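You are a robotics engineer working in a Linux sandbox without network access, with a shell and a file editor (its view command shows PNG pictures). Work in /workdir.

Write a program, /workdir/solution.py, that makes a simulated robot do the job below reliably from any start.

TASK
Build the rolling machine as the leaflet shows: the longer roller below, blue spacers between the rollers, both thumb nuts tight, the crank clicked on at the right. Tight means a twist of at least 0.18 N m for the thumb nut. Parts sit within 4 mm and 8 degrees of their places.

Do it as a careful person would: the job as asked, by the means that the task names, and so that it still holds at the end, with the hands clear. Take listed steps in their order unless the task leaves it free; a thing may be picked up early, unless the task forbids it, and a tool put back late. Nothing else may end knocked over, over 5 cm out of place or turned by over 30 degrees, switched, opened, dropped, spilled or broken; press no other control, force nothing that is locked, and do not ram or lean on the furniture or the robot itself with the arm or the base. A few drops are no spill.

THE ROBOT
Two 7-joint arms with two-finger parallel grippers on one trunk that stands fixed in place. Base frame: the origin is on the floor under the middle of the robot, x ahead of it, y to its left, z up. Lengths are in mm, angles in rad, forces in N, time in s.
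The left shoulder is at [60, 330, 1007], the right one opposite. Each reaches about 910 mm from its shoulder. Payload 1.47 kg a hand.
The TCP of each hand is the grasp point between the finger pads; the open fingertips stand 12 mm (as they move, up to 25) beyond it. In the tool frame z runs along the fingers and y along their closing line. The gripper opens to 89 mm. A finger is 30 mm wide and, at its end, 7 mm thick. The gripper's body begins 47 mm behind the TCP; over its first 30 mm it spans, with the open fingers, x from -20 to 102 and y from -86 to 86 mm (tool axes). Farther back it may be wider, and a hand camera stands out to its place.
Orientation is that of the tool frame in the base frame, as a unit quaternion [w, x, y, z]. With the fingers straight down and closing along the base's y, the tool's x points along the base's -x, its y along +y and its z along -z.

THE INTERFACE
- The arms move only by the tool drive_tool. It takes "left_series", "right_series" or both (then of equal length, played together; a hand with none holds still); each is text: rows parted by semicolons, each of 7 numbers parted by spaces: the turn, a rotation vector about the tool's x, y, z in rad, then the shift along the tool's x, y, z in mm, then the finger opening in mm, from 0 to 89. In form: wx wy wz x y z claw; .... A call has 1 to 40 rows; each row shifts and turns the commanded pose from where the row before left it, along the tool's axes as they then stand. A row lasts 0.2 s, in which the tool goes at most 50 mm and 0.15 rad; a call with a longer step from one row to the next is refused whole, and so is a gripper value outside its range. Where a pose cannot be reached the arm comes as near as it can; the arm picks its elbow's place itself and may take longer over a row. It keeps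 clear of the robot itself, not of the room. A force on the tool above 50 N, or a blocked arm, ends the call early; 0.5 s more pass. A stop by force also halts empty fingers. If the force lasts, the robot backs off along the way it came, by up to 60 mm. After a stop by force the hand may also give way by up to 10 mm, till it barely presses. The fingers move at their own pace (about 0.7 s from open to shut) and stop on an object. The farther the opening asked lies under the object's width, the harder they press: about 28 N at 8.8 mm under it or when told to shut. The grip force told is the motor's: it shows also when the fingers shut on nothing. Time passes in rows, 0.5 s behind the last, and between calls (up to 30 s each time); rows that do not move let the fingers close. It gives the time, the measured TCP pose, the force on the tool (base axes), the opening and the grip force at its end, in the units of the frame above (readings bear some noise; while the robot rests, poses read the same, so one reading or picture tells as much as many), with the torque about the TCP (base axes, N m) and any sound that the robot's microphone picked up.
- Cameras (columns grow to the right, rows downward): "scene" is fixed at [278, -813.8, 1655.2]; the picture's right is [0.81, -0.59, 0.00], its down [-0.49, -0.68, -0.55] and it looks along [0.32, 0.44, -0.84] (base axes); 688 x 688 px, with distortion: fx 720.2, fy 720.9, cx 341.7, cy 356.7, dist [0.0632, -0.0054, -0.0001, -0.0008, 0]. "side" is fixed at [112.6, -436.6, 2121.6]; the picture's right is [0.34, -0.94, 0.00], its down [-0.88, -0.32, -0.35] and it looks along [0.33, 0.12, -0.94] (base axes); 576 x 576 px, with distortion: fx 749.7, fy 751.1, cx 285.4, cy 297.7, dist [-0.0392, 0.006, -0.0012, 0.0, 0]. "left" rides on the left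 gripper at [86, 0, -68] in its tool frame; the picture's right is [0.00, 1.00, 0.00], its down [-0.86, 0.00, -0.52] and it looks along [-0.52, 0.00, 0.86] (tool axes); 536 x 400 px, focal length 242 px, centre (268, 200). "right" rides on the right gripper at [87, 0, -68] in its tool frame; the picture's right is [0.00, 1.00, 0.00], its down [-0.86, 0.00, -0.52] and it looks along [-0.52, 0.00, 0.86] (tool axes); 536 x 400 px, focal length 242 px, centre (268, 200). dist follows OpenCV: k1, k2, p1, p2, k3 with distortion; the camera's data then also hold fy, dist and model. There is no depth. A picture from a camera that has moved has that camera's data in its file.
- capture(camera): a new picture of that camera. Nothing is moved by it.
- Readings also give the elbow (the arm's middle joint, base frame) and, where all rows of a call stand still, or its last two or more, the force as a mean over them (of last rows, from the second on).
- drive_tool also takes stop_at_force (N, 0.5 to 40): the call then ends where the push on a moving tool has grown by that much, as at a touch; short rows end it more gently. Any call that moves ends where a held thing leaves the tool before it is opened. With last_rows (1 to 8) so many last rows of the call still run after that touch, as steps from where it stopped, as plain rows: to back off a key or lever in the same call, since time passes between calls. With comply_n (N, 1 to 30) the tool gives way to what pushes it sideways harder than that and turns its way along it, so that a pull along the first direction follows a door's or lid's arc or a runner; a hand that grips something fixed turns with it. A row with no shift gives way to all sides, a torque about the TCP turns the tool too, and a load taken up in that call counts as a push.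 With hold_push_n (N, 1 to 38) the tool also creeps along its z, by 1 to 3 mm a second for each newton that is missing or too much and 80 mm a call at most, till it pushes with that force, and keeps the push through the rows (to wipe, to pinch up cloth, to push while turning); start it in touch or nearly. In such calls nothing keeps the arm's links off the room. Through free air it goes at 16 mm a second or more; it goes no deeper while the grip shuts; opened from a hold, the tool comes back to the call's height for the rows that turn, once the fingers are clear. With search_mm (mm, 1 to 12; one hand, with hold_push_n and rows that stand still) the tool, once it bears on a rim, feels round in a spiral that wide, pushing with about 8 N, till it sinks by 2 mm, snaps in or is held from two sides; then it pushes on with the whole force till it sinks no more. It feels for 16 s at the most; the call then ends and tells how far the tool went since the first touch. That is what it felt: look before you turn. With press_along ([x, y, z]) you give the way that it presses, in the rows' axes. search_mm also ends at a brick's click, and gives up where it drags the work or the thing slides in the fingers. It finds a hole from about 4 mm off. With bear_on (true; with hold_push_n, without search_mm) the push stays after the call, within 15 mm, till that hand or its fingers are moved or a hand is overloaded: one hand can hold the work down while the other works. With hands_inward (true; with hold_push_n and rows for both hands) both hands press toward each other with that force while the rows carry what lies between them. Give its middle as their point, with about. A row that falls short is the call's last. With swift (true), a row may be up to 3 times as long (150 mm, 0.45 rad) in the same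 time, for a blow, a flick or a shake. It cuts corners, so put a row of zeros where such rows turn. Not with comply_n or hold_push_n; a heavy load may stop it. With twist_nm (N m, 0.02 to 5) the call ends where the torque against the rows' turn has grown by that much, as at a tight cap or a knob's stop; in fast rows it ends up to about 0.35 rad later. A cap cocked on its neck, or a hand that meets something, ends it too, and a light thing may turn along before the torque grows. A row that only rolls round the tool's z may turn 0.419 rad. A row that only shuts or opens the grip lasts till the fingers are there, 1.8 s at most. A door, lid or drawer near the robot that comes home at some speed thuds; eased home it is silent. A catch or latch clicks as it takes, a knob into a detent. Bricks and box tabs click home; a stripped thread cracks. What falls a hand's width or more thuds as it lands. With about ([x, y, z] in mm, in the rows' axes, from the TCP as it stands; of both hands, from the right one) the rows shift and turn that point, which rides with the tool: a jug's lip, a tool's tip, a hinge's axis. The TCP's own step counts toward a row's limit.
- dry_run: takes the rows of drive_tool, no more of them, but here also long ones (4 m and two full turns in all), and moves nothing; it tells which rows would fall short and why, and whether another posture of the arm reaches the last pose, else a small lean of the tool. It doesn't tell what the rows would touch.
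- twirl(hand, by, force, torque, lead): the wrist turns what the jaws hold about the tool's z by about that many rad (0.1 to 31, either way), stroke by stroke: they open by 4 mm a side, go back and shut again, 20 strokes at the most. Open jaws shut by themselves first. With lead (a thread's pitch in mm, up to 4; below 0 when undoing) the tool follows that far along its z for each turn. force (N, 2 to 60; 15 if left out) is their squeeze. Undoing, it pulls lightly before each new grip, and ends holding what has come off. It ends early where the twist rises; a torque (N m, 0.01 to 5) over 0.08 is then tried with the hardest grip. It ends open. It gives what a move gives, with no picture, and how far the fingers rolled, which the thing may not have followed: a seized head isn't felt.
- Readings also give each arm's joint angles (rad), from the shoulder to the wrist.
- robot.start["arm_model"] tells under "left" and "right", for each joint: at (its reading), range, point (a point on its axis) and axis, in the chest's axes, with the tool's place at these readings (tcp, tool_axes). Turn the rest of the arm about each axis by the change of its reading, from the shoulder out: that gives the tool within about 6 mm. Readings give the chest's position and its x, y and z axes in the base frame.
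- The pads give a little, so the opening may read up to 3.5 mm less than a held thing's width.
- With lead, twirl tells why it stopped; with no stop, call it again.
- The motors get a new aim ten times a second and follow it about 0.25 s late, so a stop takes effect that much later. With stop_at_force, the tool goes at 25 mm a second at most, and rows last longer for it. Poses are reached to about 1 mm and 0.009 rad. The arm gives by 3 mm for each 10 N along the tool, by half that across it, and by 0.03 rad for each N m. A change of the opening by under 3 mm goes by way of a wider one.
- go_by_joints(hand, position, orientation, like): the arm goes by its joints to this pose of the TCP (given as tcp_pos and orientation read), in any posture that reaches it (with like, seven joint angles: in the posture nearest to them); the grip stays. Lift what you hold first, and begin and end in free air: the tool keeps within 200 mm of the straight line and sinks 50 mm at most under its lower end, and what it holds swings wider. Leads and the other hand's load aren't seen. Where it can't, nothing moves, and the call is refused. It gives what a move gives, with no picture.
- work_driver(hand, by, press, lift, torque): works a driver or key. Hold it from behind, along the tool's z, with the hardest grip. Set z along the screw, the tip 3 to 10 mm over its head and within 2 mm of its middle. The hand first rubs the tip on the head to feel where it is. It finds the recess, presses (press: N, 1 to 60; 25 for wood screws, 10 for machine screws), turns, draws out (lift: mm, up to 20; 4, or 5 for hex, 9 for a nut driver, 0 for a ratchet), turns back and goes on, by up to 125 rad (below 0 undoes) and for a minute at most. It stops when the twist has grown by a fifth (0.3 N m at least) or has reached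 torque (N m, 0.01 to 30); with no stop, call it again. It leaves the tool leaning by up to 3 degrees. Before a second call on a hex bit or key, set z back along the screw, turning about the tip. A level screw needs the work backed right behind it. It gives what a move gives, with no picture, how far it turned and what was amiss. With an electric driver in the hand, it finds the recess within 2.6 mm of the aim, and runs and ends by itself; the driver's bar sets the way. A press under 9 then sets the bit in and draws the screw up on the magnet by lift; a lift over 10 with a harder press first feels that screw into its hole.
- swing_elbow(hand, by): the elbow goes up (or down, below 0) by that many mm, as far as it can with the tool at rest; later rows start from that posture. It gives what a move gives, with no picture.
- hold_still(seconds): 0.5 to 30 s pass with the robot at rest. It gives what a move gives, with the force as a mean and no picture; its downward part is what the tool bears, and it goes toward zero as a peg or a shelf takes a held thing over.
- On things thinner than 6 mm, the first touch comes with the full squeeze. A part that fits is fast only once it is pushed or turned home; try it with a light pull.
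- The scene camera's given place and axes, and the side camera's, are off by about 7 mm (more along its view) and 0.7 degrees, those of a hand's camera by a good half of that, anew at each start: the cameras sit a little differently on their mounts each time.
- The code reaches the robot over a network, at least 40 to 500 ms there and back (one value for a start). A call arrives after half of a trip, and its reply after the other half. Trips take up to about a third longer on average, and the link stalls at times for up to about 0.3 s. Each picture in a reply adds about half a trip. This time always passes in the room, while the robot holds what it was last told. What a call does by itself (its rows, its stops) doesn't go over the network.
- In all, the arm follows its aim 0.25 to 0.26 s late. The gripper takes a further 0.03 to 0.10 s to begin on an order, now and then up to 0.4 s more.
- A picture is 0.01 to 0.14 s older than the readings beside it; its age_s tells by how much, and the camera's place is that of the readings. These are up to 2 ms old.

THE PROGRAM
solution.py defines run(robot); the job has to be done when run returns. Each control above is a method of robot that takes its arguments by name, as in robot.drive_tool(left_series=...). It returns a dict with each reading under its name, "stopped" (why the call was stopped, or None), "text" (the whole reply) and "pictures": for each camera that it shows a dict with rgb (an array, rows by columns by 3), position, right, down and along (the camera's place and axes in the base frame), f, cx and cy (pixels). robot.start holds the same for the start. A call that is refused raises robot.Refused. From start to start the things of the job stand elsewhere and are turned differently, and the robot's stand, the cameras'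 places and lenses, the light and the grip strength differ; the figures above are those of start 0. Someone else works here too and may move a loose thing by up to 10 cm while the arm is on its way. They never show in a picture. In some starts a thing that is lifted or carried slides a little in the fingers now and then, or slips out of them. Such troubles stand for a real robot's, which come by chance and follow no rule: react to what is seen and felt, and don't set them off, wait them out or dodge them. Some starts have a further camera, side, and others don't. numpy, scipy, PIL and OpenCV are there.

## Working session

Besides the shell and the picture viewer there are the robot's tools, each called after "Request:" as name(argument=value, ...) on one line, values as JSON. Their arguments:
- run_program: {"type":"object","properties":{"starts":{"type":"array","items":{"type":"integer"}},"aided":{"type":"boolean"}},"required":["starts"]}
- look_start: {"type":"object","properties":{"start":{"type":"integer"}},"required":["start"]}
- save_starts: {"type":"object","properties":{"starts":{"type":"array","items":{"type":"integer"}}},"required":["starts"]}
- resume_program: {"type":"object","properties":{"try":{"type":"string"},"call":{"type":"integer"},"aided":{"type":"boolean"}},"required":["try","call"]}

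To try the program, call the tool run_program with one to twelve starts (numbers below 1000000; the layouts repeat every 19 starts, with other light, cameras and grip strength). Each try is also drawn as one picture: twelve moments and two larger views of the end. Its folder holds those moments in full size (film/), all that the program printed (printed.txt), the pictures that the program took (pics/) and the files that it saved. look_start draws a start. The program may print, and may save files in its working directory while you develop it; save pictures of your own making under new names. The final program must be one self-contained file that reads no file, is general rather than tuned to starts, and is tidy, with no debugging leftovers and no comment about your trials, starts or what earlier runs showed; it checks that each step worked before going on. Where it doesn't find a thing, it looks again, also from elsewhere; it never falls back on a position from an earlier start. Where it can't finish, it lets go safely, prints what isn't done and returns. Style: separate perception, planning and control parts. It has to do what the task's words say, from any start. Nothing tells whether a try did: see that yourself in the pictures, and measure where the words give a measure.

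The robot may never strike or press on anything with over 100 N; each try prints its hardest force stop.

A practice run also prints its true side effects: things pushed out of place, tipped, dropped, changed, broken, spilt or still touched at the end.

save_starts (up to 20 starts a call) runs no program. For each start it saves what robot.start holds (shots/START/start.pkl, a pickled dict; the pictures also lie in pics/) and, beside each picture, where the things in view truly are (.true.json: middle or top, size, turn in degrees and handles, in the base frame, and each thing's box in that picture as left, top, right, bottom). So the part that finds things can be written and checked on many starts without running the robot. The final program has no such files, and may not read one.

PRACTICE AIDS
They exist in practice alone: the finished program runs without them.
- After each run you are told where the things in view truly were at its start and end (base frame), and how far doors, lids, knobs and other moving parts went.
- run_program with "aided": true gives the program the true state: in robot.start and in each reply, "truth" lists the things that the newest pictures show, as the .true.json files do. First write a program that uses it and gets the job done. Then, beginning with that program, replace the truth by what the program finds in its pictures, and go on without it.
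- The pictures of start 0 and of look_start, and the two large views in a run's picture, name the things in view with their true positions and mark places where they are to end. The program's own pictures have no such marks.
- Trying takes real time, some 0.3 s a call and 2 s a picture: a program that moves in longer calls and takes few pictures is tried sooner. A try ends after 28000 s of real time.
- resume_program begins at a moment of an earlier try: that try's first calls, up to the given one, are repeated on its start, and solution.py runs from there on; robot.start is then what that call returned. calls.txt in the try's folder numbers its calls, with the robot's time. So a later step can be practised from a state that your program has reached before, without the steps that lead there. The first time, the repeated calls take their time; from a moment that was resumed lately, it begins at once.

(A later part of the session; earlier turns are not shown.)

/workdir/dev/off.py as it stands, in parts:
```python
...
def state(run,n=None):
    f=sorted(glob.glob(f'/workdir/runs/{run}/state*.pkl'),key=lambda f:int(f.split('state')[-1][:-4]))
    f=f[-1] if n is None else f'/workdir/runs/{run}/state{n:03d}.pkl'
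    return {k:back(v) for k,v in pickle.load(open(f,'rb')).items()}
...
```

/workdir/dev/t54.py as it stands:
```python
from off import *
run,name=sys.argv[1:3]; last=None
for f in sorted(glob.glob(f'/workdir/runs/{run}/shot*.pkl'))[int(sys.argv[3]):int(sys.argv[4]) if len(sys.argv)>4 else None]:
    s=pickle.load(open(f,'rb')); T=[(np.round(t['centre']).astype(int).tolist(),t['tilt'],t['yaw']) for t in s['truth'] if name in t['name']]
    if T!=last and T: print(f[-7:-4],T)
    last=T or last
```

Request:
run_program(starts=[1,4,12,18], aided=true)

```text
start 1: the program ran to its end; ended at 2174 s after 921 calls; force stops 0; side effects: roller nut1 on the floor; picture: runs/017_start1/film.png
truly, at the start (base frame, mm): drive roller middle [503.0, -32.0, 762.0], turned 171.0 degrees; plain roller middle [573.0, -34.0, 762.0], turned 171.0 degrees; bridge plate middle [651.0, -47.0, 764.0], turned -99.0 degrees; feed plate middle [745.0, -62.0, 768.0], turned -99.0 degrees; gap spacer middle [462.0, -512.0, 747.0], turned -121.0 degrees; pressure block middle [526.0, -431.0, 749.0], turned 23.0 degrees; gap spacer middle [407.0, -522.0, 747.0], turned -120.0 degrees; pressure block middle [765.0, -356.0, 749.0], turned -143.0 degrees; crank middle [614.0, -555.0, 761.0], turned 139.0 degrees; thumb nut middle [539.0, -478.0, 747.0], turned -73.0 degrees; thumb nut middle [538.0, -602.0, 747.0], turned -175.0 degrees; roof spot middle [410.0, 155.0, 746.0], turned -90.0 degrees; chimney middle [555.0, 148.0, 771.0], turned -90.0 degrees; roof spot middle [470.0, 155.0, 746.0], turned -90.0 degrees; parts rack middle [634.0, -44.0, 750.0], turned -99.0 degrees; window panel middle [565.0, 179.0, 767.0], turned -90.0 degrees
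truly, at the end (base frame, mm): drive roller middle [609.0, -308.0, 810.0], turned -180.0 degrees; plain roller middle [611.0, -299.0, 840.0], turned -180.0 degrees; bridge plate middle [611.0, -301.0, 871.0], turned -90.0 degrees; feed plate middle [557.0, -300.0, 826.0], turned -90.0 degrees; gap spacer middle [610.0, -383.0, 825.0], turned -90.0 degrees; pressure block middle [610.0, -217.0, 856.0], turned 90.0 degrees; gap spacer middle [610.0, -217.0, 825.0], turned -90.0 degrees; pressure block middle [610.0, -383.0, 856.0], turned -90.0 degrees; crank middle [608.0, -417.0, 789.0], turned 180.0 degrees; thumb nut middle [629.0, -217.0, 882.0], turned -106.0 degrees; thumb nut middle [364.0, -392.0, 7.0], turned 4.0 degrees; roof spot middle [410.0, 275.0, 746.0], turned -90.0 degrees; roof spot middle [410.0, 215.0, 746.0], turned -90.0 degrees; roof spot middle [470.0, 275.0, 746.0], turned -90.0 degrees; roof spot middle [470.0, 215.0, 746.0], turned -90.0 degrees; roof spot middle [410.0, 155.0, 746.0], turned -90.0 degrees
The left pressure block: none is known that can be taken.
The right thumb nut: the arm refused a move.
The right thumb nut: the arm refused a move.
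The right thumb nut: the arm refused a move.
The right thumb nut: the arm refused a move.
The right thumb nut: the arm refused a move.
The right thumb nut: the arm refused a move.
The right thumb nut: the arm refused a move.
The right thumb nut: the arm refused a move.
IMPASSE the right thumb nut can't be fitted
The crank: none is known that can be taken.
The machine is built.

start 4: the program ran to its end; ended at 1510 s after 659 calls; force stops 0; side effects: roller block1 on the floor; picture: runs/017_start4/film.png
truly, at the start (base frame, mm): drive roller middle [533.0, 8.0, 762.0], turned -179.0 degrees; plain roller middle [603.0, 19.0, 762.0], turned -179.0 degrees; bridge plate middle [682.0, 21.0, 764.0], turned -89.0 degrees; feed plate middle [777.0, 23.0, 768.0], turned -89.0 degrees; gap spacer middle [493.0, -349.0, 747.0], turned -40.0 degrees; pressure block middle [682.0, -521.0, 749.0], turned 132.0 degrees; gap spacer middle [517.0, -495.0, 747.0], turned -107.0 degrees; pressure block middle [608.0, -530.0, 749.0], turned 0.0 degrees; crank middle [780.0, -467.0, 761.0], turned -97.0 degrees; thumb nut middle [591.0, -592.0, 747.0], turned -77.0 degrees; thumb nut middle [607.0, -443.0, 747.0], turned -97.0 degrees; chimney middle [605.0, 198.0, 771.0], turned -90.0 degrees; roof spot middle [460.0, 205.0, 746.0], turned -90.0 degrees; parts rack middle [664.0, 21.0, 750.0], turned -89.0 degrees; roof spot middle [520.0, 205.0, 746.0], turned -90.0 degrees; window panel middle [615.0, 229.0, 767.0], turned -90.0 degrees
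truly, at the end (base frame, mm): drive roller middle [660.0, -258.0, 810.0], turned 180.0 degrees; plain roller middle [660.0, -250.0, 840.0], turned -180.0 degrees; bridge plate middle [661.0, -251.0, 871.0], turned -90.0 degrees; feed plate middle [607.0, -249.0, 826.0], turned -90.0 degrees; gap spacer middle [660.0, -333.0, 825.0], turned -90.0 degrees; pressure block middle [660.0, -167.0, 856.0], turned 90.0 degrees; gap spacer middle [660.0, -167.0, 825.0], turned -90.0 degrees; pressure block middle [32.0, -335.0, 7.0], turned 8.0 degrees; crank middle [658.0, -367.0, 789.0], turned 180.0 degrees; thumb nut middle [679.0, -167.0, 882.0], turned -75.0 degrees; thumb nut middle [166.0, 6.0, 60.0], turned -154.0 degrees; roof spot middle [460.0, 325.0, 746.0], turned -90.0 degrees; roof spot middle [460.0, 265.0, 746.0], turned -90.0 degrees; roof spot middle [460.0, 205.0, 746.0], turned -90.0 degrees; roof spot middle [520.0, 325.0, 746.0], turned -90.0 degrees; roof spot middle [520.0, 265.0, 746.0], turned -90.0 degrees
The left pressure block: none is known that can be taken.
The left pressure block: the arm refused a move.
The right pressure block: the arm refused a move.
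The right pressure block: the arm refused a move.
IMPASSE no pressure block is found
The left thumb nut: none is known that can be taken.
The right thumb nut: none is known that can be taken.
IMPASSE no thumb nut is found
The crank: none is known that can be taken.
The machine is built.

start 12: the program ran to its end; ended at 1550 s after 666 calls; force stops 0; side effects: roller nut1 on the floor; roller crank on the floor; picture: runs/017_start12/film.png
truly, at the start (base frame, mm): drive roller middle [460.0, -108.0, 762.0], turned 180.0 degrees; plain roller middle [531.0, -99.0, 762.0], turned 180.0 degrees; bridge plate middle [610.0, -100.0, 764.0], turned -90.0 degrees; feed plate middle [705.0, -100.0, 768.0], turned -90.0 degrees; gap spacer middle [408.0, -463.0, 747.0], turned -95.0 degrees; pressure block middle [390.0, -319.0, 749.0], turned -146.0 degrees; gap spacer middle [429.0, -510.0, 747.0], turned -99.0 degrees; pressure block middle [726.0, -252.0, 749.0], turned -67.0 degrees; crank middle [688.0, -555.0, 761.0], turned -72.0 degrees; thumb nut middle [387.0, -635.0, 747.0], turned -18.0 degrees; thumb nut middle [509.0, -632.0, 747.0], turned -98.0 degrees; chimney middle [505.0, 148.0, 771.0], turned -90.0 degrees; window panel middle [515.0, 179.0, 767.0], turned -90.0 degrees; picket fence middle [585.0, 166.0, 772.0], turned -90.0 degrees; roof spot middle [420.0, 155.0, 746.0], turned -90.0 degrees; parts rack middle [592.0, -99.0, 750.0], turned -90.0 degrees
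truly, at the end (base frame, mm): drive roller middle [560.0, -309.0, 810.0], turned 180.0 degrees; plain roller middle [560.0, -299.0, 840.0], turned -180.0 degrees; bridge plate middle [560.0, -299.0, 871.0], turned -90.0 degrees; feed plate middle [507.0, -301.0, 826.0], turned -90.0 degrees; gap spacer middle [560.0, -383.0, 825.0], turned -90.0 degrees; pressure block middle [560.0, -217.0, 856.0], turned -91.0 degrees; gap spacer middle [560.0, -217.0, 825.0], turned -90.0 degrees; pressure block middle [560.0, -383.0, 856.0], turned -90.0 degrees; crank middle [918.0, -1058.0, 10.0], turned -87.0 degrees; thumb nut middle [579.0, -217.0, 882.0], turned 35.0 degrees; thumb nut middle [840.0, -583.0, 14.0], turned 160.0 degrees; roof spot middle [360.0, 275.0, 746.0], turned -90.0 degrees; roof spot middle [360.0, 215.0, 746.0], turned -90.0 degrees; roof spot middle [420.0, 275.0, 746.0], turned -90.0 degrees; door panel middle [515.0, 279.0, 776.0], turned -90.0 degrees; roof spot middle [420.0, 215.0, 746.0], turned -90.0 degrees
The left pressure block: none is known that can be taken.
The right thumb nut: none is known that can be taken.
IMPASSE no thumb nut is found
The crank: none is known that can be taken.
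The crank: the arm refused a move.
The crank: the arm refused a move.
The crank: none is known that can be taken.
IMPASSE no crank is found
The machine is built.

start 18: the program ran to its end; ended at 1289 s after 541 calls; force stops 0; side effects: roller nut0 on the floor; picture: runs/017_start18/film.png
truly, at the start (base frame, mm): drive roller middle [430.0, -16.0, 762.0], turned 164.0 degrees; plain roller middle [500.0, -26.0, 762.0], turned 164.0 degrees; bridge plate middle [576.0, -47.0, 764.0], turned -106.0 degrees; feed plate middle [668.0, -72.0, 768.0], turned -106.0 degrees; gap spacer middle [358.0, -319.0, 747.0], turned -125.0 degrees; pressure block middle [699.0, -563.0, 749.0], turned -5.0 degrees; gap spacer middle [438.0, -376.0, 747.0], turned -41.0 degrees; pressure block middle [607.0, -504.0, 749.0], turned 71.0 degrees; crank middle [639.0, -432.0, 761.0], turned -162.0 degrees; thumb nut middle [410.0, -464.0, 747.0], turned -83.0 degrees; thumb nut middle [502.0, -527.0, 747.0], turned -54.0 degrees; parts rack middle [559.0, -42.0, 750.0], turned -106.0 degrees; chimney middle [505.0, 198.0, 771.0], turned -90.0 degrees; roof spot middle [420.0, 205.0, 746.0], turned -90.0 degrees; roof spot middle [360.0, 205.0, 746.0], turned -90.0 degrees; window panel middle [515.0, 229.0, 767.0], turned -90.0 degrees
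truly, at the end (base frame, mm): drive roller middle [560.0, -258.0, 810.0], turned 180.0 degrees; plain roller middle [561.0, -249.0, 840.0], turned -180.0 degrees; bridge plate middle [560.0, -251.0, 871.0], turned -90.0 degrees; feed plate middle [507.0, -250.0, 826.0], turned -90.0 degrees; gap spacer middle [560.0, -167.0, 825.0], turned -90.0 degrees; pressure block middle [560.0, -167.0, 856.0], turned 90.0 degrees; gap spacer middle [560.0, -333.0, 825.0], turned 89.0 degrees; pressure block middle [560.0, -333.0, 856.0], turned -90.0 degrees; crank middle [560.0, -367.0, 789.0], turned 180.0 degrees; thumb nut middle [-93.0, -720.0, 7.0], turned 100.0 degrees; thumb nut middle [579.0, -167.0, 882.0], turned 104.0 degrees; roof spot middle [360.0, 325.0, 746.0], turned -90.0 degrees; roof spot middle [360.0, 265.0, 746.0], turned -90.0 degrees; roof spot middle [420.0, 325.0, 746.0], turned -90.0 degrees; roof spot middle [420.0, 265.0, 746.0], turned -90.0 degrees; roof spot middle [360.0, 205.0, 746.0], turned -90.0 degrees
The left pressure block: none is known that can be taken.
The right thumb nut: none is known that can be taken.
IMPASSE no thumb nut is found
The crank: none is known that can be taken.
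The machine is built.
```

```bash
cd /workdir && for s in 1 4 12; do echo "== $s"; n=$(grep -n "REFUSED" runs/017_start$s/log.txt | head -1 | cut -d: -f1); sed -n "$((n-9)),$((n+6))p" runs/017_start$s/log.txt | cut -c1-330; done
```

```text
== 1
      #380 drive_tool 1 {'stop_at_force': 8.0} t 905.10 (540.70 -555.20 773.10) F (0.90 -0.90 0.70) M (-0.02 0.00 0.01) w 43.30 0.00 q [-1.   0.5  0.5  2.3  2.3  0.5 -2.9]  
      #381 drive_tool 1 {'stop_at_force': 8.0} t 906.20 (540.40 -553.80 772.30) F (-0.70 0.50 -0.30) M (0.02 -0.01 0.01) w 43.30 0.10 q [-1.   0.5  0.4  2.3  2.3  0.5 -2.9]  
      #382 drive_tool 1  t 907.60 (540.40 -553.80 772.20) F (0.20 0.00 0.20) M (0.01 -0.03 -0.03) w 27.50 27.70 q [-1.   0.5  0.4  2.3  2.3  0.5 -2.9]  
  gripped 27.50 <[ 0.5  0.7 -0.2] [ 0.  -0.3  0.1]>
      #383 drive_tool 3 {'stop_at_force': 12} t 909.50 (540.30 -553.60 797.40) F (-0.50 -0.90 0.10) M (0.00 0.01 -0.02) w 27.50 28.10 q [-1.   0.4  0.5  2.3  2.3  0.5 -2.8]  
      #384 drive_tool 4 {'stop_at_force': 8.0} t 912.00 (540.00 -553.40 834.90) F (-0.10 -0.40 -0.10) M (-0.01 -0.01 0.00) w 27.50 27.60 q [-1.1  0.3  0.5  2.3  2.2  0.5 -2.7]  
      #385 drive_tool 19  t 916.70 (534.90 -564.40 833.10) F (-0.70 0.40 -0.10) M (-0.02 -0.03 -0.04) w 27.50 27.70 q [-0.9  1.   0.7  1.1  2.9 -1.2 -1.5]  
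      #386 drive_tool 11 {'stop_at_force': 8.0} t 921.80 (534.40 -563.80 940.20) F (-0.30 -0.20 -0.70) M (-0.03 0.01 0.00) w 27.50 27.20 q [-0.9  1.   0.9  0.9  2.8 -1.5 -1.4]  
      #387 drive_tool 5  t 923.90 (511.10 -399.30 1069.90) F (0.30 -0.40 0.20) M (-0.02 0.00 -0.01) w 27.50 27.60 q [-1.   0.6  1.2  1.2  2.9 -1.4 -1. ]  
      #388 go_by_joints REFUSED it found no way there; nothing moved
MISHAP thumb nut -1 the arm refused a move
      #389 drive_tool 6  t 926.40 (534.70 -565.20 938.80) F (0.80 -0.20 1.20) M (-0.04 0.02 0.01) w 27.50 28.20 q [-1.   1.   1.1  0.9  2.6 -1.5 -1.3]  
      #390 drive_tool 5 {'stop_at_force': 8.0} t 929.00 (534.80 -564.80 977.90) F (-0.60 0.50 0.10) M (0.04 -0.01 -0.03) w 27.50 28.40 q [-0.9  1.1  1.1  0.7  2.6 -1.6 -1.4]  
      #391 drive_tool 5  t 930.90 (510.40 -400.80 1070.30) F (-0.60 -1.10 0.30) M (0.02 0.01 0.02) w 27.50 28.10 q [-1.   0.6  1.2  1.2  2.8 -1.4 -1. ]  
      #392 go_by_joints REFUSED it found no way there; nothing moved
      #393 drive_tool 1  t 932.60 (510.50 -400.90 1070.70) F (0.10 0.60 0.80) M (0.02 0.01 -0.02) w 33.20 0.00 q [-1.   0.6  1.2  1.2  2.8 -1.4 -1. ]  {'heard': 'thud'}
== 4
      #213 drive_tool 1 {'stop_at_force': 8.0} t 362.50 (601.10 -377.20 770.40) F (-0.30 0.20 0.00) M (-0.01 0.00 -0.02) w 29.60 0.00 q [-2.6 -0.6  2.4  2.2  2.   0.8 -2.3]  
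      #214 drive_tool 1 {'stop_at_force': 8.0} t 363.40 (601.70 -376.10 770.60) F (-1.00 0.50 0.60) M (0.00 0.01 0.03) w 29.60 0.10 q [-2.6 -0.6  2.4  2.2  2.   0.8 -2.3]  
      #215 drive_tool 1  t 364.40 (601.70 -376.10 770.50) F (0.00 0.30 -0.30) M (-0.01 0.02 -0.02) w 14.20 23.60 q [-2.6 -0.6  2.4  2.2  2.   0.8 -2.3]  
  gripped 14.20 <[-0.1  0.1  0.1] [0.2 0.2 0.1]>
      #216 drive_tool 3 {'stop_at_force': 12} t 366.00 (602.30 -376.10 795.30) F (0.40 0.50 0.00) M (0.01 0.03 0.01) w 14.20 23.70 q [-2.6 -0.5  2.4  2.2  1.9  0.7 -2.2]  
      #217 drive_tool 10 {'stop_at_force': 8.0} t 370.40 (601.40 -375.20 890.50) F (0.10 -0.20 0.10) M (-0.01 -0.04 -0.02) w 14.20 23.90 q [-2.4 -0.2  2.2  2.3  1.5  0.6 -2. ]  
      #218 drive_tool 5  t 372.00 (629.30 -498.20 835.30) F (0.20 0.30 -0.10) M (0.00 0.02 0.03) w 14.20 23.70 q [-2.6 -0.5  2.3  2.1  2.   0.5 -1.9]  
      #219 drive_tool 11 {'stop_at_force': 8.0} t 376.80 (631.10 -499.50 938.90) F (0.60 -0.40 -1.00) M (-0.02 0.00 -0.03) w 14.20 23.40 q [-2.5 -0.3  2.2  2.1  1.5  0.3 -1.5]  
      #220 drive_tool 5  t 379.00 (559.40 -345.80 1071.10) F (0.00 -0.40 -0.80) M (-0.01 -0.01 -0.03) w 14.20 23.80 q [-2.8  0.4  2.8  2.5 -0.5  0.3  0.4]  
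      #221 go_by_joints REFUSED it found no way there; nothing moved
MISHAP pressure block 1 the arm refused a move
      #222 drive_tool 6  t 381.00 (631.10 -503.00 938.50) F (-0.30 -0.20 -0.20) M (0.04 -0.01 0.05) w 14.20 24.00 q [-1.3  0.3  1.   2.3 -0.1 -0.1 -0.3]  
      #223 drive_tool 15 {'stop_at_force': 8.0} t 387.30 (630.70 -496.90 796.70) F (0.20 0.10 -0.70) M (-0.04 -0.01 0.00) w 14.20 24.10 q [-0.9  0.6  0.5  2.3 -0.1 -0.4 -0.4]  
      #224 drive_tool 1 {'stop_at_force': 8.0} t 388.10 (629.40 -498.00 796.30) F (0.20 0.40 0.00) M (0.01 0.00 -0.01) w 14.20 24.40 q [-0.9  0.6  0.5  2.3 -0.1 -0.4 -0.4]  
      #225 drive_tool 1 {'stop_at_force': 8.0} t 388.90 (630.20 -499.10 796.60) F (-1.00 -0.70 -0.70) M (0.01 0.02 -0.03) w 14.20 24.30 q [-0.9  0.6  0.5  2.3 -0.1 -0.4 -0.4]  
      #226 drive_tool 17 {'stop_at_force': 4} t 392.70 (631.00 -499.20 770.80) F (-0.30 0.10 0.40) M (0.05 0.01 0.03) w 14.20 23.90 q [-0.8  0.7  0.5  2.3 -0.1 -0.5 -0.4] stopped in row 16 (right hand): the force on the tool changed by as much as was asked; the commanded pose now lies on the row's line, as far along as the tool 
== 12
      #581 drive_tool 3 {'stop_at_force': 5} t 1280.00 (535.10 -521.40 768.40) F (-0.10 0.40 -0.40) M (0.02 -0.01 0.05) w 33.30 0.00 q [-0.6  0.7  0.2  2.6  0.2 -1.1 -0.2]  
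      #582 drive_tool 1 {'stop_at_force': 8.0} t 1280.90 (534.80 -522.30 768.30) F (-0.20 1.10 -0.10) M (0.04 0.01 0.03) w 33.30 0.00 q [-0.6  0.7  0.2  2.6  0.2 -1.1 -0.2]  
      #583 drive_tool 1  t 1282.20 (534.80 -522.10 768.30) F (-0.70 0.40 -1.00) M (0.02 0.00 0.03) w 18.00 26.10 q [-0.6  0.7  0.2  2.6  0.2 -1.1 -0.2]  
  gripped 18.00 <[0.1 0.2 0.3] [-0.1  0.1 -0.1]>
      #584 drive_tool 3 {'stop_at_force': 12} t 1283.90 (534.50 -521.80 793.60) F (-0.20 0.60 -1.00) M (0.04 -0.01 -0.02) w 18.00 26.10 q [-0.6  0.6  0.2  2.6  0.2 -1.  -0.2]  
      #585 drive_tool 4 {'stop_at_force': 8.0} t 1286.20 (533.90 -522.50 834.20) F (0.60 1.00 -1.50) M (0.00 -0.02 0.00) w 18.00 25.70 q [-0.6  0.4  0.3  2.6  0.2 -0.9 -0.1]  
      #586 drive_tool 16  t 1290.30 (554.90 -570.30 846.90) F (0.30 0.50 -0.80) M (-0.01 -0.03 -0.02) w 18.00 25.60 q [-0.9  1.2  0.8  0.8  2.7 -1.3 -1.5]  
      #587 drive_tool 10 {'stop_at_force': 8.0} t 1294.60 (555.50 -569.70 936.00) F (-0.80 0.80 -1.40) M (0.00 0.00 -0.02) w 18.00 25.60 q [-0.7  1.2  0.9  0.4  2.7 -1.6 -1.5]  {'right hand out of reach, approached as far as the arm can': 'row 10 (row 10: joint 6 at its end (1 is at the shoulder); short by 5.0 mm and 0.0 rad)'}
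      #588 drive_tool 6  t 1296.70 (460.60 -400.30 1072.00) F (0.70 -0.80 0.10) M (0.01 -0.02 0.06) w 18.00 26.20 q [-1.3  0.6  1.5  1.5  2.8 -1.4 -1. ]  
      #589 go_by_joints REFUSED it found no way there; nothing moved
MISHAP crank 0 the arm refused a move
      #590 drive_tool 6  t 1299.90 (553.00 -568.40 940.70) F (-0.10 0.50 -0.70) M (-0.01 -0.01 -0.01) w 18.00 26.20 q [-0.8  1.2  1.2  0.4  2.4 -1.7 -1.4]  
      #591 drive_tool 5 {'stop_at_force': 8.0} t 1301.20 (551.70 -569.40 948.70) F (0.20 -0.10 -0.20) M (-0.04 -0.01 -0.02) w 18.00 26.30 q [-0.8  1.2  1.2  0.5  2.5 -1.7 -1.4]  {'right hand out of reach, approached as far as the arm can': 'row 2 (row 2: joint 6 at its end (1 is at the shoulder); short by 9.0 mm and 0.017 rad)'}
      #592 drive_tool 6  t 1303.40 (462.40 -400.30 1069.60) F (-0.80 -0.70 -0.10) M (-0.03 -0.01 0.00) w 18.00 26.40 q [-1.3  0.6  1.5  1.5  2.8 -1.4 -1. ]  
      #593 go_by_joints REFUSED it found no way there; nothing moved
      #594 drive_tool 1  t 1305.50 (461.00 -400.50 1069.50) F (-0.20 -0.20 -0.50) M (0.01 -0.03 0.00) w 23.70 0.10 q [-1.3  0.6  1.5  1.5  2.8 -1.4 -1. ]  {'heard': 'thud, thud'}
```

```bash
cd /workdir && for s in 1 4 12 18; do echo "=== $s"; grep -vE "^ +#|SHOW" runs/017_start$s/log.txt | awk '/SCATTERED/{f=1} f' | grep -E "SCATT|STEP|MISHAP|survey|inspected|IMPASSE|  plan.*>.*>.*>" | sed -E 's/\[ */[/g; s/ +/ /g' | cut -c1-150; done
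```

```text
=== 1
SCATTERED pressure block [-42.33 -155.64] 874.20
SCATTERED pressure block [-123.31 -115.36] 847.80
SCATTERED thumb nut [-39.06 -157.66] 889.30
STEP (pressure block 1)
MISHAP pressure block 1 none is known that can be taken
survey ((pressure block <[563.1 -453.2 739.9] [0. 0. 149.9]> 0.74) (pressure block <[489. -426.1 740.2] [0. 0. 101.6]> 0.70))
STEP (pressure block -1)
 plan pressure block <[563.1 -453.2 739.9] [0. 0. 149.9]> <[563.1 -453.2 766.8] [89.9 -156. -0. ]> 23.80 39.80 <[541.7 -549.7 740.4] [-0. -0. -120.1]>
 inspected <[541.7 -549.7 740.4] [-0. -0. -120.1]> <[542.5 -549.9 739.9] [-0. -0. -120.7]> 0.72
STEP (bridge plate 0)
STEP (thumb nut 1)
STEP (thumb nut -1)
 plan thumb nut <[629.3 -476.7 754.2] [180. 0. 0.]> <[617.1 -476.7 769.1] [-159.7 0. -83.1]> 26.80 42.80 <[549.2 -549.7 756.8] [142.8 0. -109.6]> <[54
 inspected <[548.7 -549.7 753.8] [127.3 0. -127.3]> <[556. -553.7 753.5] [70.8 -66.8 -66.8]> 0.72
 plan thumb nut <[556. -553.7 753.5] [70.8 -66.8 -66.8]> <[540.8 -554.6 772.7] [-158.2 -4.7 -82.4]> 26.80 42.80 <[540.7 -551.6 749.8] [4.7 20. 152.2]>
MISHAP thumb nut -1 the arm refused a move
MISHAP thumb nut -1 the arm refused a move
survey ((thumb nut <[390.9 -463. 754.3] [180. 0. 0.]> 0.85))
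 plan thumb nut <[390.9 -463. 754.3] [180. 0. 0.]> <[403. -463. 769.2] [-0. -125. -0.]> 26.80 42.80 <[549.2 -549.7 756.8] [-0. -105. -0.]> <[548.7 -54
MISHAP thumb nut -1 the arm refused a move
survey ((thumb nut <[390.8 -463. 754.3] [180. 0. 0.]> 0.84))
 plan thumb nut <[390.8 -463. 754.3] [180. 0. 0.]> <[396.9 -473.6 769.2] [-64.3 -111.3 -33.5]> 26.80 42.80 <[549.9 -549.7 756.8] [54.3 -94.1 -41.7]> <
 inspected <[550.2 -549.7 753.8] [46.7 -80.9 -46.7]> <[554.5 -547.7 754.1] [69.7 -68.6 -68.6]> 0.66
 plan thumb nut <[554.5 -547.7 754.1] [69.7 -68.6 -68.6]> <[539.2 -547.9 773.4] [-159.3 -1.3 -82.9]> 26.80 42.80 <[540.5 -547.8 749.8] [14.6 4. 30.7]>
 inspected <[541.7 -549.7 740.4] [-0. -0. 30.9]> <[537.4 -544. 755.3] [180. 0. 0.]> 0.51
 plan thumb nut <[537.4 -544. 755.3] [180. 0. 0.]> <[526.9 -537.9 770.2] [143.5 -38.4 74.7]> 26.80 42.80 <[549.9 -549.7 756.8] [-125.6 -33.7 96.4]> <[
 inspected <[550.2 -549.7 753.8] [-110.4 -29.6 110.4]> <[539.4 -547.4 753.7] [68.9 69.9 69.9]> 0.66
 plan thumb nut <[539.4 -547.4 753.7] [68.9 69.9 69.9]> <[546.4 -547.3 771.5] [1.3 -180. 0. ]> 26.80 42.80 <[547.8 -553.1 753.8] [52.9 -90.2 -90.2]> <
 inspected <[547.8 -553.1 753.8] [52.9 -90.2 -90.2]> <[549.6 -554.1 754.2] [54.2 -88.8 -88.8]> 0.69
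 plan thumb nut <[549.6 -554.1 754.2] [54.2 -88.8 -88.8]> <[536. -547.1 773.4] [145.3 -35.1 75.7]> 26.80 42.80 <[540.6 -551.6 749.8] [4.8 20. 151.7]> 
MISHAP thumb nut -1 the arm refused a move
MISHAP thumb nut -1 the arm refused a move
survey ((thumb nut <[372.8 -498.8 754.4] [180. 0. 0.]> 0.58))
 plan thumb nut <[372.8 -498.8 754.4] [180. 0. 0.]> <[384.9 -498.8 769.3] [-0. -125. -0.]> 26.80 42.80 <[549.2 -549.7 756.8] [-0. -105. -0.]> <[548.7 
MISHAP thumb nut -1 the arm refused a move
survey ((thumb nut <[372.8 -498.6 754.2] [180. 0. 0.]> 0.79))
 plan thumb nut <[372.8 -498.6 754.2] [180. 0. 0.]> <[378.9 -509.2 769.2] [-64.3 -111.3 -33.5]> 26.80 42.80 <[549.9 -549.7 756.8] [54.3 -94.1 -41.7]> 
 inspected <[550.2 -549.7 753.8] [46.7 -80.9 -46.7]> <[554.7 -553.6 753.6] [46.2 -81.4 -47.4]> 0.66
 plan thumb nut <[554.7 -553.6 753.6] [46.2 -81.4 -47.4]> <[539.4 -553.4 772.8] [159.3 -1.2 82.9]> 26.80 42.80 <[543.8 -549.7 749.8] [7.8 -13.7 -60.5]
 inspected <[541.7 -549.7 740.4] [0. 0. -60.9]> <[542.7 -548.1 755.6] [180. 0. 0.]> 0.49
 plan thumb nut <[542.7 -548.1 755.6] [180. 0. 0.]> <[532.2 -542. 770.5] [143.5 -38.4 74.7]> 26.80 42.80 <[549.9 -549.7 756.8] [-125.6 -33.7 96.4]> <[
 inspected <[550.2 -549.7 753.8] [-110.4 -29.6 110.4]> <[539.9 -548.9 753.5] [69.9 68.4 68.4]> 0.64
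 plan thumb nut <[539.9 -548.9 753.5] [69.9 68.4 68.4]> <[546.9 -549.1 771.3] [1.9 180. 0. ]> 26.80 42.80 <[547.7 -553.4 753.8] [51.6 -91.6 -91.6]> <[
 inspected <[547.7 -553.4 753.8] [51.6 -91.6 -91.6]> <[550.4 -553.7 753.7] [52.8 -90.3 -90.3]> 0.67
 plan thumb nut <[550.4 -553.7 753.7] [52.8 -90.3 -90.3]> <[537.1 -546.2 772.9] [143.9 -37.8 74.9]> 26.80 42.80 <[540.5 -547.8 749.8] [14.6 4. 30.4]> 
 inspected <[541.7 -549.7 740.4] [0. -0. 30.6]> <[541.3 -545.9 755.8] [180. 0. 0.]> 0.50
 plan thumb nut <[541.3 -545.9 755.8] [180. 0. 0.]> <[530.7 -539.8 770.7] [143.5 -38.4 74.7]> 26.80 42.80 <[549.9 -549.7 756.8] [-125.6 -33.7 96.4]> <
MISHAP thumb nut -1 the arm refused a move
MISHAP thumb nut -1 the arm refused a move
IMPASSE the right thumb nut can't be fitted
STEP (feed plate 0)
SCATTERED crank [3.76 -197.33] 849.10
STEP (crank 0)
MISHAP crank 0 none is known that can be taken
survey ((crank <[626.1 -545.9 751.6] [-80.2 46.8 -42.5]> 0.64))
 plan crank <[626.1 -545.9 751.6] [-80.2 46.8 -42.5]> <[633.7 -541. 769.6] [-157.8 86.6 -0. ]> 18.00 34.00 <[595.4 -580.2 751.5] [-81.7 -46.7 50.9]> <
 inspected <[595.4 -580.2 751.5] [-81.7 -46.7 50.9]> <[596.9 -580.1 751.3] [-81.9 -46.2 50.4]> 0.51
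 plan crank <[596.9 -580.1 751.3] [-81.9 -46.2 50.4]> <[584.4 -523.5 769.3] [144.6 -36.3 75.3]> 17.58 33.58 <[570.4 -543.3 743. ] [-14.6 4.1 -25.1]> <
 inspected <[572.8 -541.3 740.4] [0. 0. -25.2]> <[569.4 -544.3 739.5] [0. 0. -25.1]> 0.62
=== 4
SCATTERED pressure block [-49.44 -88.44] 945.20
SCATTERED pressure block [-52.25 -125.2 ] 885.20
SCATTERED thumb nut [-42.87 -109.54] 940.50
SCATTERED thumb nut [-48.94 -39.32] 918.90
STEP (pressure block 1)
MISHAP pressure block 1 none is known that can be taken
survey ((pressure block <[638.2 -370.5 747.4] [25.9 113. 113. ]> 0.85) (pressure block <[610.3 -372.5 739.9] [0. 0. 27.7]> 0.72))
 plan pressure block <[610.3 -372.5 739.9] [0. 0. 27.7]> <[602.5 -376.7 770.5] [-152.7 -37.7 -63.2]> 13.80 29.80 <[638.9 -499. 740.4] [0. 0. -2.3]> <[
MISHAP pressure block 1 the arm refused a move
survey ((pressure block <[637. -370.2 747.4] [30.2 110. 110. ]> 0.79) (pressure block <[639.6 -499.3 740.5] [0. 0. 3.1]> 0.62))
STEP (pressure block -1)
 plan pressure block <[637. -370.2 747.4] [30.2 110. 110. ]> <[639.9 -374.6 768.7] [-99.7 -86.4 -55.2]> 28.26 38.26 <[631.2 -494.4 747.3] [81.1 46.2 4
MISHAP pressure block -1 the arm refused a move
MISHAP pressure block -1 the arm refused a move
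survey ()
survey ()
survey ()
IMPASSE no pressure block is found
STEP (bridge plate 0)
STEP (thumb nut 1)
MISHAP thumb nut 1 none is known that can be taken
survey ((thumb nut <[607.7 -286.1 748.4] [0. 0. 0.]> 0.64))
survey ((thumb nut <[608. -285.7 749.1] [0. 0. 0.]> 0.60))
survey ((thumb nut <[608.1 -285.7 749.2] [0. 0. 0.]> 0.57))
 plan thumb nut <[608.1 -285.7 749.2] [0. 0. 0.]> <[595.9 -285.7 777.5] [157.4 0. 87.3]> 26.80 36.80 <[638.9 -499. 740.4] [0. 0. -30.]> <[638.9 -499. 
 inspected <[638.9 -499. 740.4] [0. 0. -30.]> <[640.2 -497.5 740.4] [0. 0. 0.]> 0.49
STEP (thumb nut -1)
MISHAP thumb nut -1 none is known that can be taken
survey ()
survey ()
survey ()
IMPASSE no thumb nut is found
STEP (feed plate 0)
SCATTERED crank [-1.41 -178.13] 898.30
STEP (crank 0)
MISHAP crank 0 none is known that can be taken
survey ((crank <[747.5 -392.3 751.7] [-86.9 -29.7 34.2]> 0.66))
 plan crank <[747.5 -392.3 751.7] [-86.9 -29.7 34.2]> <[762.5 -342.4 767.6] [163.6 -75. -0. ]> 17.58 33.58 <[645.3 -528.8 751.5] [-79.1 -53.1 57.2]> <
 inspected <[645.3 -528.8 751.5] [-79.1 -53.1 57.2]> <[644.6 -528.3 750.6] [-79.1 -53. 57.1]> 0.50
 plan crank <[644.6 -528.3 750.6] [-79.1 -53. 57.1]> <[623.6 -474.3 768.5] [150. -25.6 78.1]> 17.58 33.58 <[617.2 -496.3 743. ] [-14.8 2.9 -16.3]> <[6
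 inspected <[618.9 -493.9 740.4] [0. -0. -16.4]> <[616.5 -497.7 739.5] [0. 0. -16.4]> 0.58
=== 12
SCATTERED pressure block [-102.33 -169.58] 879.70
SCATTERED pressure block [-80.29 -194.4 ] 846.50
SCATTERED thumb nut [-118.12 -87.58] 897.20
SCATTERED thumb nut [-60.87 -103.1 ] 940.70
STEP (pressure block 1)
MISHAP pressure block 1 none is known that can be taken
survey ((pressure block <[469.2 -467.2 751.5] [-7.6 89.8 7.6]> 0.73) (pressure block <[478.8 -496.4 739.3] [0. 0. 132.7]> 0.71))
 plan pressure block <[469.2 -467.2 751.5] [-7.6 89.8 7.6]> <[478.1 -465.6 769.5] [-137.6 116. 0. ]> 18.00 34.00 <[531.1 -547.5 752.3] [15.9 89. -15.9
 inspected <[531.1 -547.5 752.3] [15.9 89. -15.9]> <[546.8 -553.3 751.9] [-116.6 20.2 116.6]> 0.68
STEP (pressure block -1)
 plan pressure block <[546.8 -553.3 751.9] [-116.6 20.2 116.6]> <[530.4 -547.5 771.2] [149.9 -25.9 78. ]> 13.80 29.80 <[541. -552.4 747.8] [-17. 7.9 1
 inspected <[539.5 -550.6 740.4] [0. 0. 130.4]> <[547.1 -562.9 739.5] [0. 0. 127.3]> 0.67
STEP (bridge plate 0)
STEP (thumb nut 1)
 plan thumb nut <[379.6 -498.3 754.3] [180. 0. 0.]> <[391.7 -498.3 769.2] [-0. -125. -0.]> 26.80 42.80 <[546. -554.4 756.7] [-27.4 -102.3 -21. ]> <[54
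 inspected <[545.6 -554.1 753.8] [-23.5 -87.8 -23.5]> <[549.5 -556.5 754.4] [-23.6 -87.7 -23.6]> 0.60
 plan thumb nut <[549.5 -556.5 754.4] [-23.6 -87.7 -23.6]> <[536.3 -548.8 773.6] [143.4 -38.6 74.6]> 26.80 42.80 <[541.4 -551.7 749.8] [-3.9 -14.7 -30
 inspected <[539.5 -550.6 740.4] [-0. -0. -30.2]> <[545.7 -555.9 740.3] [0. 0. 0.]> 0.46
STEP (thumb nut -1)
MISHAP thumb nut -1 none is known that can be taken
survey ()
survey ()
survey ()
IMPASSE no thumb nut is found
STEP (feed plate 0)
SCATTERED crank [-39.87 -201.31] 850.50
STEP (crank 0)
MISHAP crank 0 none is known that can be taken
survey ((crank <[572.3 -482.4 751.1] [-90. -1. 5.7]> 0.55))
 plan crank <[572.3 -482.4 751.1] [-90. -1. 5.7]> <[573.6 -473.3 770.2] [177.8 6.6 -23.4]> 18.00 34.00 <[549. -579.1 751.5] [-81.2 -48.1 52.3]> <[549.
 inspected <[549. -579.1 751.5] [-81.2 -48.1 52.3]> <[550.1 -578.2 751. ] [-81.2 -48. 52.2]> 0.47
 plan crank <[550.1 -578.2 751. ] [-81.2 -48. 52.2]> <[535.2 -522.3 768.9] [146.2 -33.5 76.1]> 17.58 33.58 <[518.1 -545.3 743. ] [-14.6 3.8 -22.7]> <[
MISHAP crank 0 the arm refused a move
MISHAP crank 0 the arm refused a move
survey ()
survey ((crank <[983.5 -697. 740.1] [0. 0. 179.8]> 0.41))
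MISHAP crank 0 none is known that can be taken
survey ()
survey ()
survey ()
IMPASSE no crank is found
=== 18
SCATTERED pressure block [-63.09 -97.53] 908.30
SCATTERED pressure block [-94.78 -31.96] 896.30
SCATTERED thumb nut [-85.04 -57.24] 872.30
SCATTERED thumb nut [-100.17 -89.18] 883.50
STEP (pressure block 1)
MISHAP pressure block 1 none is known that can be taken
survey ((pressure block <[476.8 -467.8 740.3] [0. 0. 82.2]> 0.67) (pressure block <[461.4 -282.7 740.5] [0. 0. -11.1]> 0.66))
STEP (pressure block -1)
 plan pressure block <[461.4 -282.7 740.5] [0. 0. -11.1]> <[462.4 -277.8 767.4] [114.3 -139. -0. ]> 23.80 33.80 <[538.7 -500.9 740.4] [0. 0. 78.9]> <[
 inspected <[538.7 -500.9 740.4] [0. 0. 78.9]> <[536.6 -500.5 740. ] [0. 0. 79.3]> 0.69
STEP (bridge plate 0)
STEP (thumb nut 1)
STEP (thumb nut -1)
MISHAP thumb nut -1 none is known that can be taken
survey ()
survey ()
survey ()
IMPASSE no thumb nut is found
STEP (feed plate 0)
SCATTERED crank [-11.34 -180.72] 874.00
STEP (crank 0)
MISHAP crank 0 none is known that can be taken
survey ((crank <[562.9 -399.5 751.7] [82.4 41.2 36.8]> 0.57))
 plan crank <[562.9 -399.5 751.7] [82.4 41.2 36.8]> <[568.6 -406.8 770.8] [-70.4 150.5 9.3]> 18.00 34.00 <[567.7 -491.2 751.5] [48.5 -97. -99.4]> <[56
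 inspected <[567.7 -491.2 751.5] [48.5 -97. -99.4]> <[567.4 -494.1 751.5] [48.8 -96.7 -99.2]> 0.54
 plan crank <[567.4 -494.1 751.5] [48.8 -96.7 -99.2]> <[510.3 -504.1 769.4] [137. -49.1 71.3]> 17.58 33.58 <[556.5 -487. 743. ] [8.5 -16.9 -131.5]> <[
 inspected <[552.6 -485.6 740.4] [0. -0. -132.4]> <[557.6 -489.9 740.1] [0. -0. -132.2]> 0.62
```

```bash
cd /workdir && n=$(grep -n "REFUSED" runs/017_start1/log.txt | head -1 | cut -d: -f1); sed -n "$((n-26)),$((n-9))p;$((n+6)),$((n+16))p" runs/017_start1/log.txt | grep "#" | sed -E 's/F \(.*\) w/w/' | cut -c1-200; echo; grep -c go_by_joints runs/01[4567]*/log.txt | tr '\n' ' '; echo; grep -h "go_by_joints" -B1 runs/017*/log.txt runs/016*/log.txt | grep -v "t [0-9]\.[0-9]" | grep -oE "go_by_joints( REFUSED)?|q \[[^]]*\]" | tr '\n' ' ' | sed -E 's/q (\[[^]]*\]) go_by/\n\1 go_by/g'; cd dev; python3 - <<'E'
from off import *
st=state('017_start1'); print(st['kinematics'].limits)
E
python3 t54.py 017_start1 nut 60 140
```

```text
      #368 drive_tool 2 {'stop_at_force': 8.0} t 879.70 (559.10 -549.40 828.50) w 43.30 0.00 q [ 2.  -0.7 -2.2  1.8 -0.7  1.1  0. ]  
      #369 drive_tool 9  t 882.40 (541.20 -554.80 843.50) w 43.30 0.00 q [ 1.6 -0.6 -2.4  2.5 -0.9 -0.5 -0.2]  
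      #370 drive_tool 10 {'stop_at_force': 8.0} t 887.20 (539.90 -554.20 939.90) w 43.30 0.10 q [ 1.1 -0.7 -1.8  2.4 -1.3 -0.2  0.2]  
      #371 drive_tool 5  t 889.10 (510.30 -401.00 1069.90) w 43.30 0.00 q [ 0.6 -0.8 -0.9  2.6 -1.1  0.3  0.5]  
      #372 go_by_joints 1  t 893.00 (511.10 -400.00 1070.10) w 43.30 0.10 q [-0.9 -0.7  0.6  2.6  1.4  0.6 -1.3]  
      #373 drive_tool 10  t 896.00 (543.10 -554.10 843.40) w 43.30 0.10 q [-1.1  0.3  0.5  2.3  2.1  0.5 -2.6]  
      #374 SHOT 72
      #375 drive_tool 5 {'stop_at_force': 8.0} t 899.20 (540.60 -554.20 801.70) w 43.30 0.00 q [-1.   0.4  0.5  2.3  2.2  0.5 -2.8]  
      #376 SHOT 73
      #377 drive_tool 1 {'stop_at_force': 8.0} t 901.10 (540.60 -554.10 796.20) w 43.30 0.00 q [-1.   0.4  0.5  2.3  2.2  0.5 -2.8]  
      #378 drive_tool 1 {'stop_at_force': 8.0} t 902.20 (541.20 -554.70 796.20) w 43.30 0.10 q [-1.   0.4  0.5  2.3  2.2  0.5 -2.8]  
      #379 drive_tool 3 {'stop_at_force': 5} t 904.00 (540.40 -555.20 774.30) w 43.30 0.10 q [-1.   0.5  0.5  2.3  2.3  0.5 -2.9]  
      #380 drive_tool 1 {'stop_at_force': 8.0} t 905.10 (540.70 -555.20 773.10) w 43.30 0.00 q [-1.   0.5  0.5  2.3  2.3  0.5 -2.9]  
      #393 drive_tool 1  t 932.60 (510.50 -400.90 1070.70) w 33.20 0.00 q [-1.   0.6  1.2  1.2  2.8 -1.4 -1. ]  {'heard': 'thud'}
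      #394 drive_tool 4 {'stop_at_force': 15} t 934.70 (506.20 -408.90 1099.60) w 33.20 0.10 q [-0.9  0.6  1.2  1.1  2.8 -1.5 -1. ]  
      #395 drive_tool 7  t 937.00 (536.20 -559.00 961.40) w 88.80 0.20 q [-0.7  0.8  0.9  1.3  2.1 -1.4 -1.3]  
      #396 drive_tool 4 {'stop_at_force': 8.0} t 939.50 (535.50 -557.60 1001.20) w 88.80 0.00 q [-0.7  0.8  0.9  1.2  2.1 -1.5 -1.4]  
      #397 drive_tool 4  t 941.90 (511.80 -401.30 1070.10) w 88.80 0.10 q [-0.4  0.6  0.8  1.2  2.3 -1.7 -1.2]  
      #398 go_by_joints 1  t 948.30 (510.90 -400.20 1070.00) w 88.80 0.10 q [-0.2 -0.1  0.3  1.9 -0.4  1.4  1.7]  
      #399 drive_tool 5  t 951.00 (534.60 -557.60 962.30) w 88.80 0.00 q [-0.4  0.1  0.1  2.  -0.5  1.   1.6]  
      #400 SHOT 74
      #401 drive_tool 13  t 955.80 (563.90 -500.00 948.20) w 88.80 0.00 q [-0.3 -0.  -0.1  2.3  0.5  0.4 -0.7]  
      #402 SHOT 75

runs/014_start16/log.txt:1 runs/014_start17/log.txt:2 runs/014_start19/log.txt:2 runs/014_start20/log.txt:2 runs/014_start21/log.txt:2 runs/014_start22/log.txt:2 runs/014_start23/log.txt:1 runs/014_start24/log.txt:2 runs/015_start25/log.txt:1 runs/015_start27/log.txt:1 runs/015_start28/log.txt:3 runs/015_start30/log.txt:2 runs/015_start31/log.txt:4 runs/015_start32/log.txt:2 runs/015_start33/log.txt:3 runs/015_start34/log.txt:2 runs/016_start2/log.txt:6 runs/016_start5/log.txt:4 runs/016_start9/log.txt:4 runs/017_start1/log.txt:17 runs/017_start12/log.txt:8 runs/017_start18/log.txt:4 runs/017_start4/log.txt:9 

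[-2.  -0.9  1.2  1.7  0.9  1.8  0.7] go_by_joints q [-0.1 -0.1 -0.1  1.8  0.1  1.4  1.4] 
[-0.4 -0.6  0.4  2.6  1.2  0.3 -1.1] go_by_joints q [ 0.1 -0.6 -0.3  2.7  0.1  0.  -0.3] 
[ 0.6 -0.8 -0.9  2.6 -1.1  0.3  0.5] go_by_joints q [-0.9 -0.7  0.6  2.6  1.4  0.6 -1.3] 
[-1.   0.6  1.2  1.2  2.9 -1.4 -1. ] go_by_joints REFUSED 
[-1.   0.6  1.2  1.2  2.8 -1.4 -1. ] go_by_joints REFUSED 
[-0.4  0.6  0.8  1.2  2.3 -1.7 -1.2] go_by_joints q [-0.2 -0.1  0.3  1.9 -0.4  1.4  1.7] 
[-0.1  1.  -0.2  0.4 -0.1  2.7  2.8] go_by_joints REFUSED 
[-1.   0.6  1.1  1.2  2.9 -1.4 -1.1] go_by_joints REFUSED 
[-1.   0.6  1.2  1.2  2.9 -1.4 -1. ] go_by_joints REFUSED 
[-0.4  0.5  0.7  1.2  2.4 -1.6 -1.2] go_by_joints q [-0.3 -0.1  0.3  1.9 -0.4  1.4  1.7] 
[-0.1  1.   0.   0.4 -0.2  2.7  2.9] go_by_joints REFUSED 
[-1.4 -0.8  0.9  2.3 -2.2 -0.6  2.7] go_by_joints q [-0.7 -0.7  0.6  2.7 -0.3  0.1  0.7] 
[-2.9 -0.6  2.2  1.  -2.7 -1.7  2.8] go_by_joints REFUSED 
[-3.1 -0.6  2.7  1.  -2.9 -1.7  2.9] go_by_joints REFUSED 
[-2.7 -0.6  2.   1.2 -2.5 -1.6  2.7] go_by_joints q [-0.2 -0.2 -0.   2.   0.   1.2  0. ] 
[ 1.9  0.8 -2.2  2.3  0.5  0.9  0.3] go_by_joints q [-0.1 -0.4  0.1  2.3 -0.4  0.9  1. ] 
[-1.7 -0.8  1.   2.   0.6  1.6 -0.2] go_by_joints q [-0.2 -0.2  0.   2.   0.   1.4  0.3] 
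[-0.3 -0.5  0.3  2.4  2.6 -0.4 -2.3] go_by_joints q [-0.1 -0.8 -0.1  2.8 -0.8  0.2  0.8] 
[ 1.9  1.  -2.3  2.4  0.6  1.   0.1] go_by_joints q [ 0.1 -0.6 -0.1  2.4 -0.5  1.   1. ] 
[-2.1  0.4  2.4  2.  -0.7  1.6  2. ] go_by_joints q [-0.  -0.3  0.1  2.1 -0.4  1.4  1.7] 
[-1.3  0.6  1.5  1.5  2.8 -1.4 -1. ] go_by_joints REFUSED 
[-1.3  0.6  1.5  1.5  2.8 -1.4 -1. ] go_by_joints REFUSED 
[-0.7  0.4  1.1  1.5  2.4 -1.6 -1.1] go_by_joints q [-0.5 -0.3  0.5  2.1 -0.3  1.3  1.6] 
[-1.2 -1.1  0.9  2.4  0.6  1.1  0.2] go_by_joints q [ 0.2 -0.5 -0.   2.4 -0.5  1.   1.1] 
[-2.6  0.8  2.6  2.5 -0.5  0.8  0.4] go_by_joints q [-0.2 -0.7  0.1  2.5  0.1  0.8 -0.2] 
[ 2.   1.1 -2.2  2.4  0.7  1.1  0.2] go_by_joints q [ 0.2 -0.5 -0.   2.4 -0.5  1.   1.1] 
[-2.8  0.4  2.8  2.5 -0.5  0.3  0.4] go_by_joints REFUSED 
[-0.5 -0.3  0.5  2.1  3.1 -0.2 -2.9] go_by_joints REFUSED 
[-0.3 -0.2  0.4  2.2  2.3 -0.3 -2.1] go_by_joints REFUSED 
[ 0.3  0.8 -0.5  0.7  3.1 -1.7 -1.7] go_by_joints q [ 0.2  0.1 -0.   1.7 -0.4  1.5  1.8] 
[-1.8 -1.   1.3  1.7  0.6  1.5  1. ] go_by_joints q [-0.1  0.1  0.3  1.7 -0.5  1.5  1.8] 
[ 0.2 -0.2 -0.2  2.1 -3.1 -0.2  3. ] go_by_joints q [ 0.1 -0.4 -0.2  2.7 -0.1 -0.1  0. ] 
[ 1.7  0.9 -2.   2.1  0.6  1.   0.3] go_by_joints q [-0.4 -0.2  0.5  2.1 -0.4  0.9  1. ] 
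[-1.7 -0.7  1.3  1.8  0.5  1.4  0.8] go_by_joints q [-0.  -0.   0.1  1.8 -0.3  1.3  1.3] 
[-2.4  1.1  2.6  2.6 -0.8  1.1  0.6] go_by_joints q [-0.2 -0.9  0.1  2.6  0.2  0.9 -0.2] 
[-0.9 -1.3  0.7  2.7  0.9  1.  -0.3] go_by_joints q [-0.3 -1.   0.3  2.7 -0.   0.7  0.4] 
[-0.2 -0.3  0.7  2.3  2.2 -1.  -1.3] go_by_joints q [-0.6 -1.2  0.8  2.8  0.1  0.7  0.8] 
[-1.7 -0.6  0.7  2.5 -1.8 -1.4  1.2] go_by_joints q [-0.7 -0.   0.2  2.   0.7  1.9 -2.3] 
[-0.3  0.1 -0.2  1.8  0.6  2.1 -2.5] go_by_joints q [-0.3  0.1 -0.2  1.8  0.6  2.1 -2.5] 
[-2.2  0.2  2.2  1.8 -0.1  1.4 -2.6] go_by_joints q [ 0.2 -0.1 -0.3  1.8 -0.   1.4 -2.7] 
[-2.   0.3  2.   1.8 -0.2  1.4 -0.1] go_by_joints q [-0.2 -0.1  0.   1.8  0.   1.4 -0.3] 
[-1.3 -0.4  1.2  1.9 -0.1  1.3  1.4] go_by_joints q [-0.1 -0.1  0.1  1.9 -0.4  1.4  1.7] 
[ 1.5 -0.8 -1.   2.  -0.7  1.7 -1.1] go_by_joints q [-0.  -0.3 -0.   2.  -0.   1.4 -1.7] 
[-2.6  0.8  2.6  2.5 -0.5  0.9  0.4] go_by_joints q [-0.2 -0.7  0.1  2.5  0.2  0.8 -0.2] 
[ 2.4  0.6 -2.2  2.3  2.7 -0.6 -2. ] go_by_joints q [-0.8 -1.1  0.9  2.7  0.6  0.5  0.2] [[-3.05  3.05]
 [-2.02  2.06]
 [-3.05  3.05]
 [-0.05  3.16]
 [-3.05  3.05]
 [-1.66  3.11]
 [-3.05  3.05]]
060 [([539, -478, 747], 0, -73.0), ([628, -477, 747], 180, -40.0)]
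065 [([628, -216, 905], 0, -74.0), ([628, -477, 747], 180, -40.0)]
066 [([629, -217, 882], 0, -106.0), ([628, -477, 747], 180, -40.0)]
069 [([629, -217, 882], 0, -106.0), ([548, -554, 754], 90, -88.0)]
074 [([629, -217, 882], 0, -106.0), ([389, -463, 747], 180, 49.0)]
090 [([629, -217, 882], 0, -106.0), ([546, -548, 754], 90, -91.0)]
095 [([629, -217, 882], 0, -106.0), ([537, -545, 747], 0, 18.0)]
100 [([629, -217, 882], 0, -106.0), ([545, -548, 754], 90, 90.0)]
105 [([629, -217, 882], 0, -106.0), ([542, -551, 754], 90, -118.0)]
110 [([629, -217, 882], 0, -106.0), ([371, -499, 747], 180, 149.0)]
126 [([629, -217, 882], 0, -106.0), ([547, -554, 754], 90, 88.0)]
131 [([629, -217, 882], 0, -106.0), ([543, -549, 747], 0, 133.0)]
136 [([629, -217, 882], 0, -106.0), ([546, -549, 754], 90, 90.0)]
```

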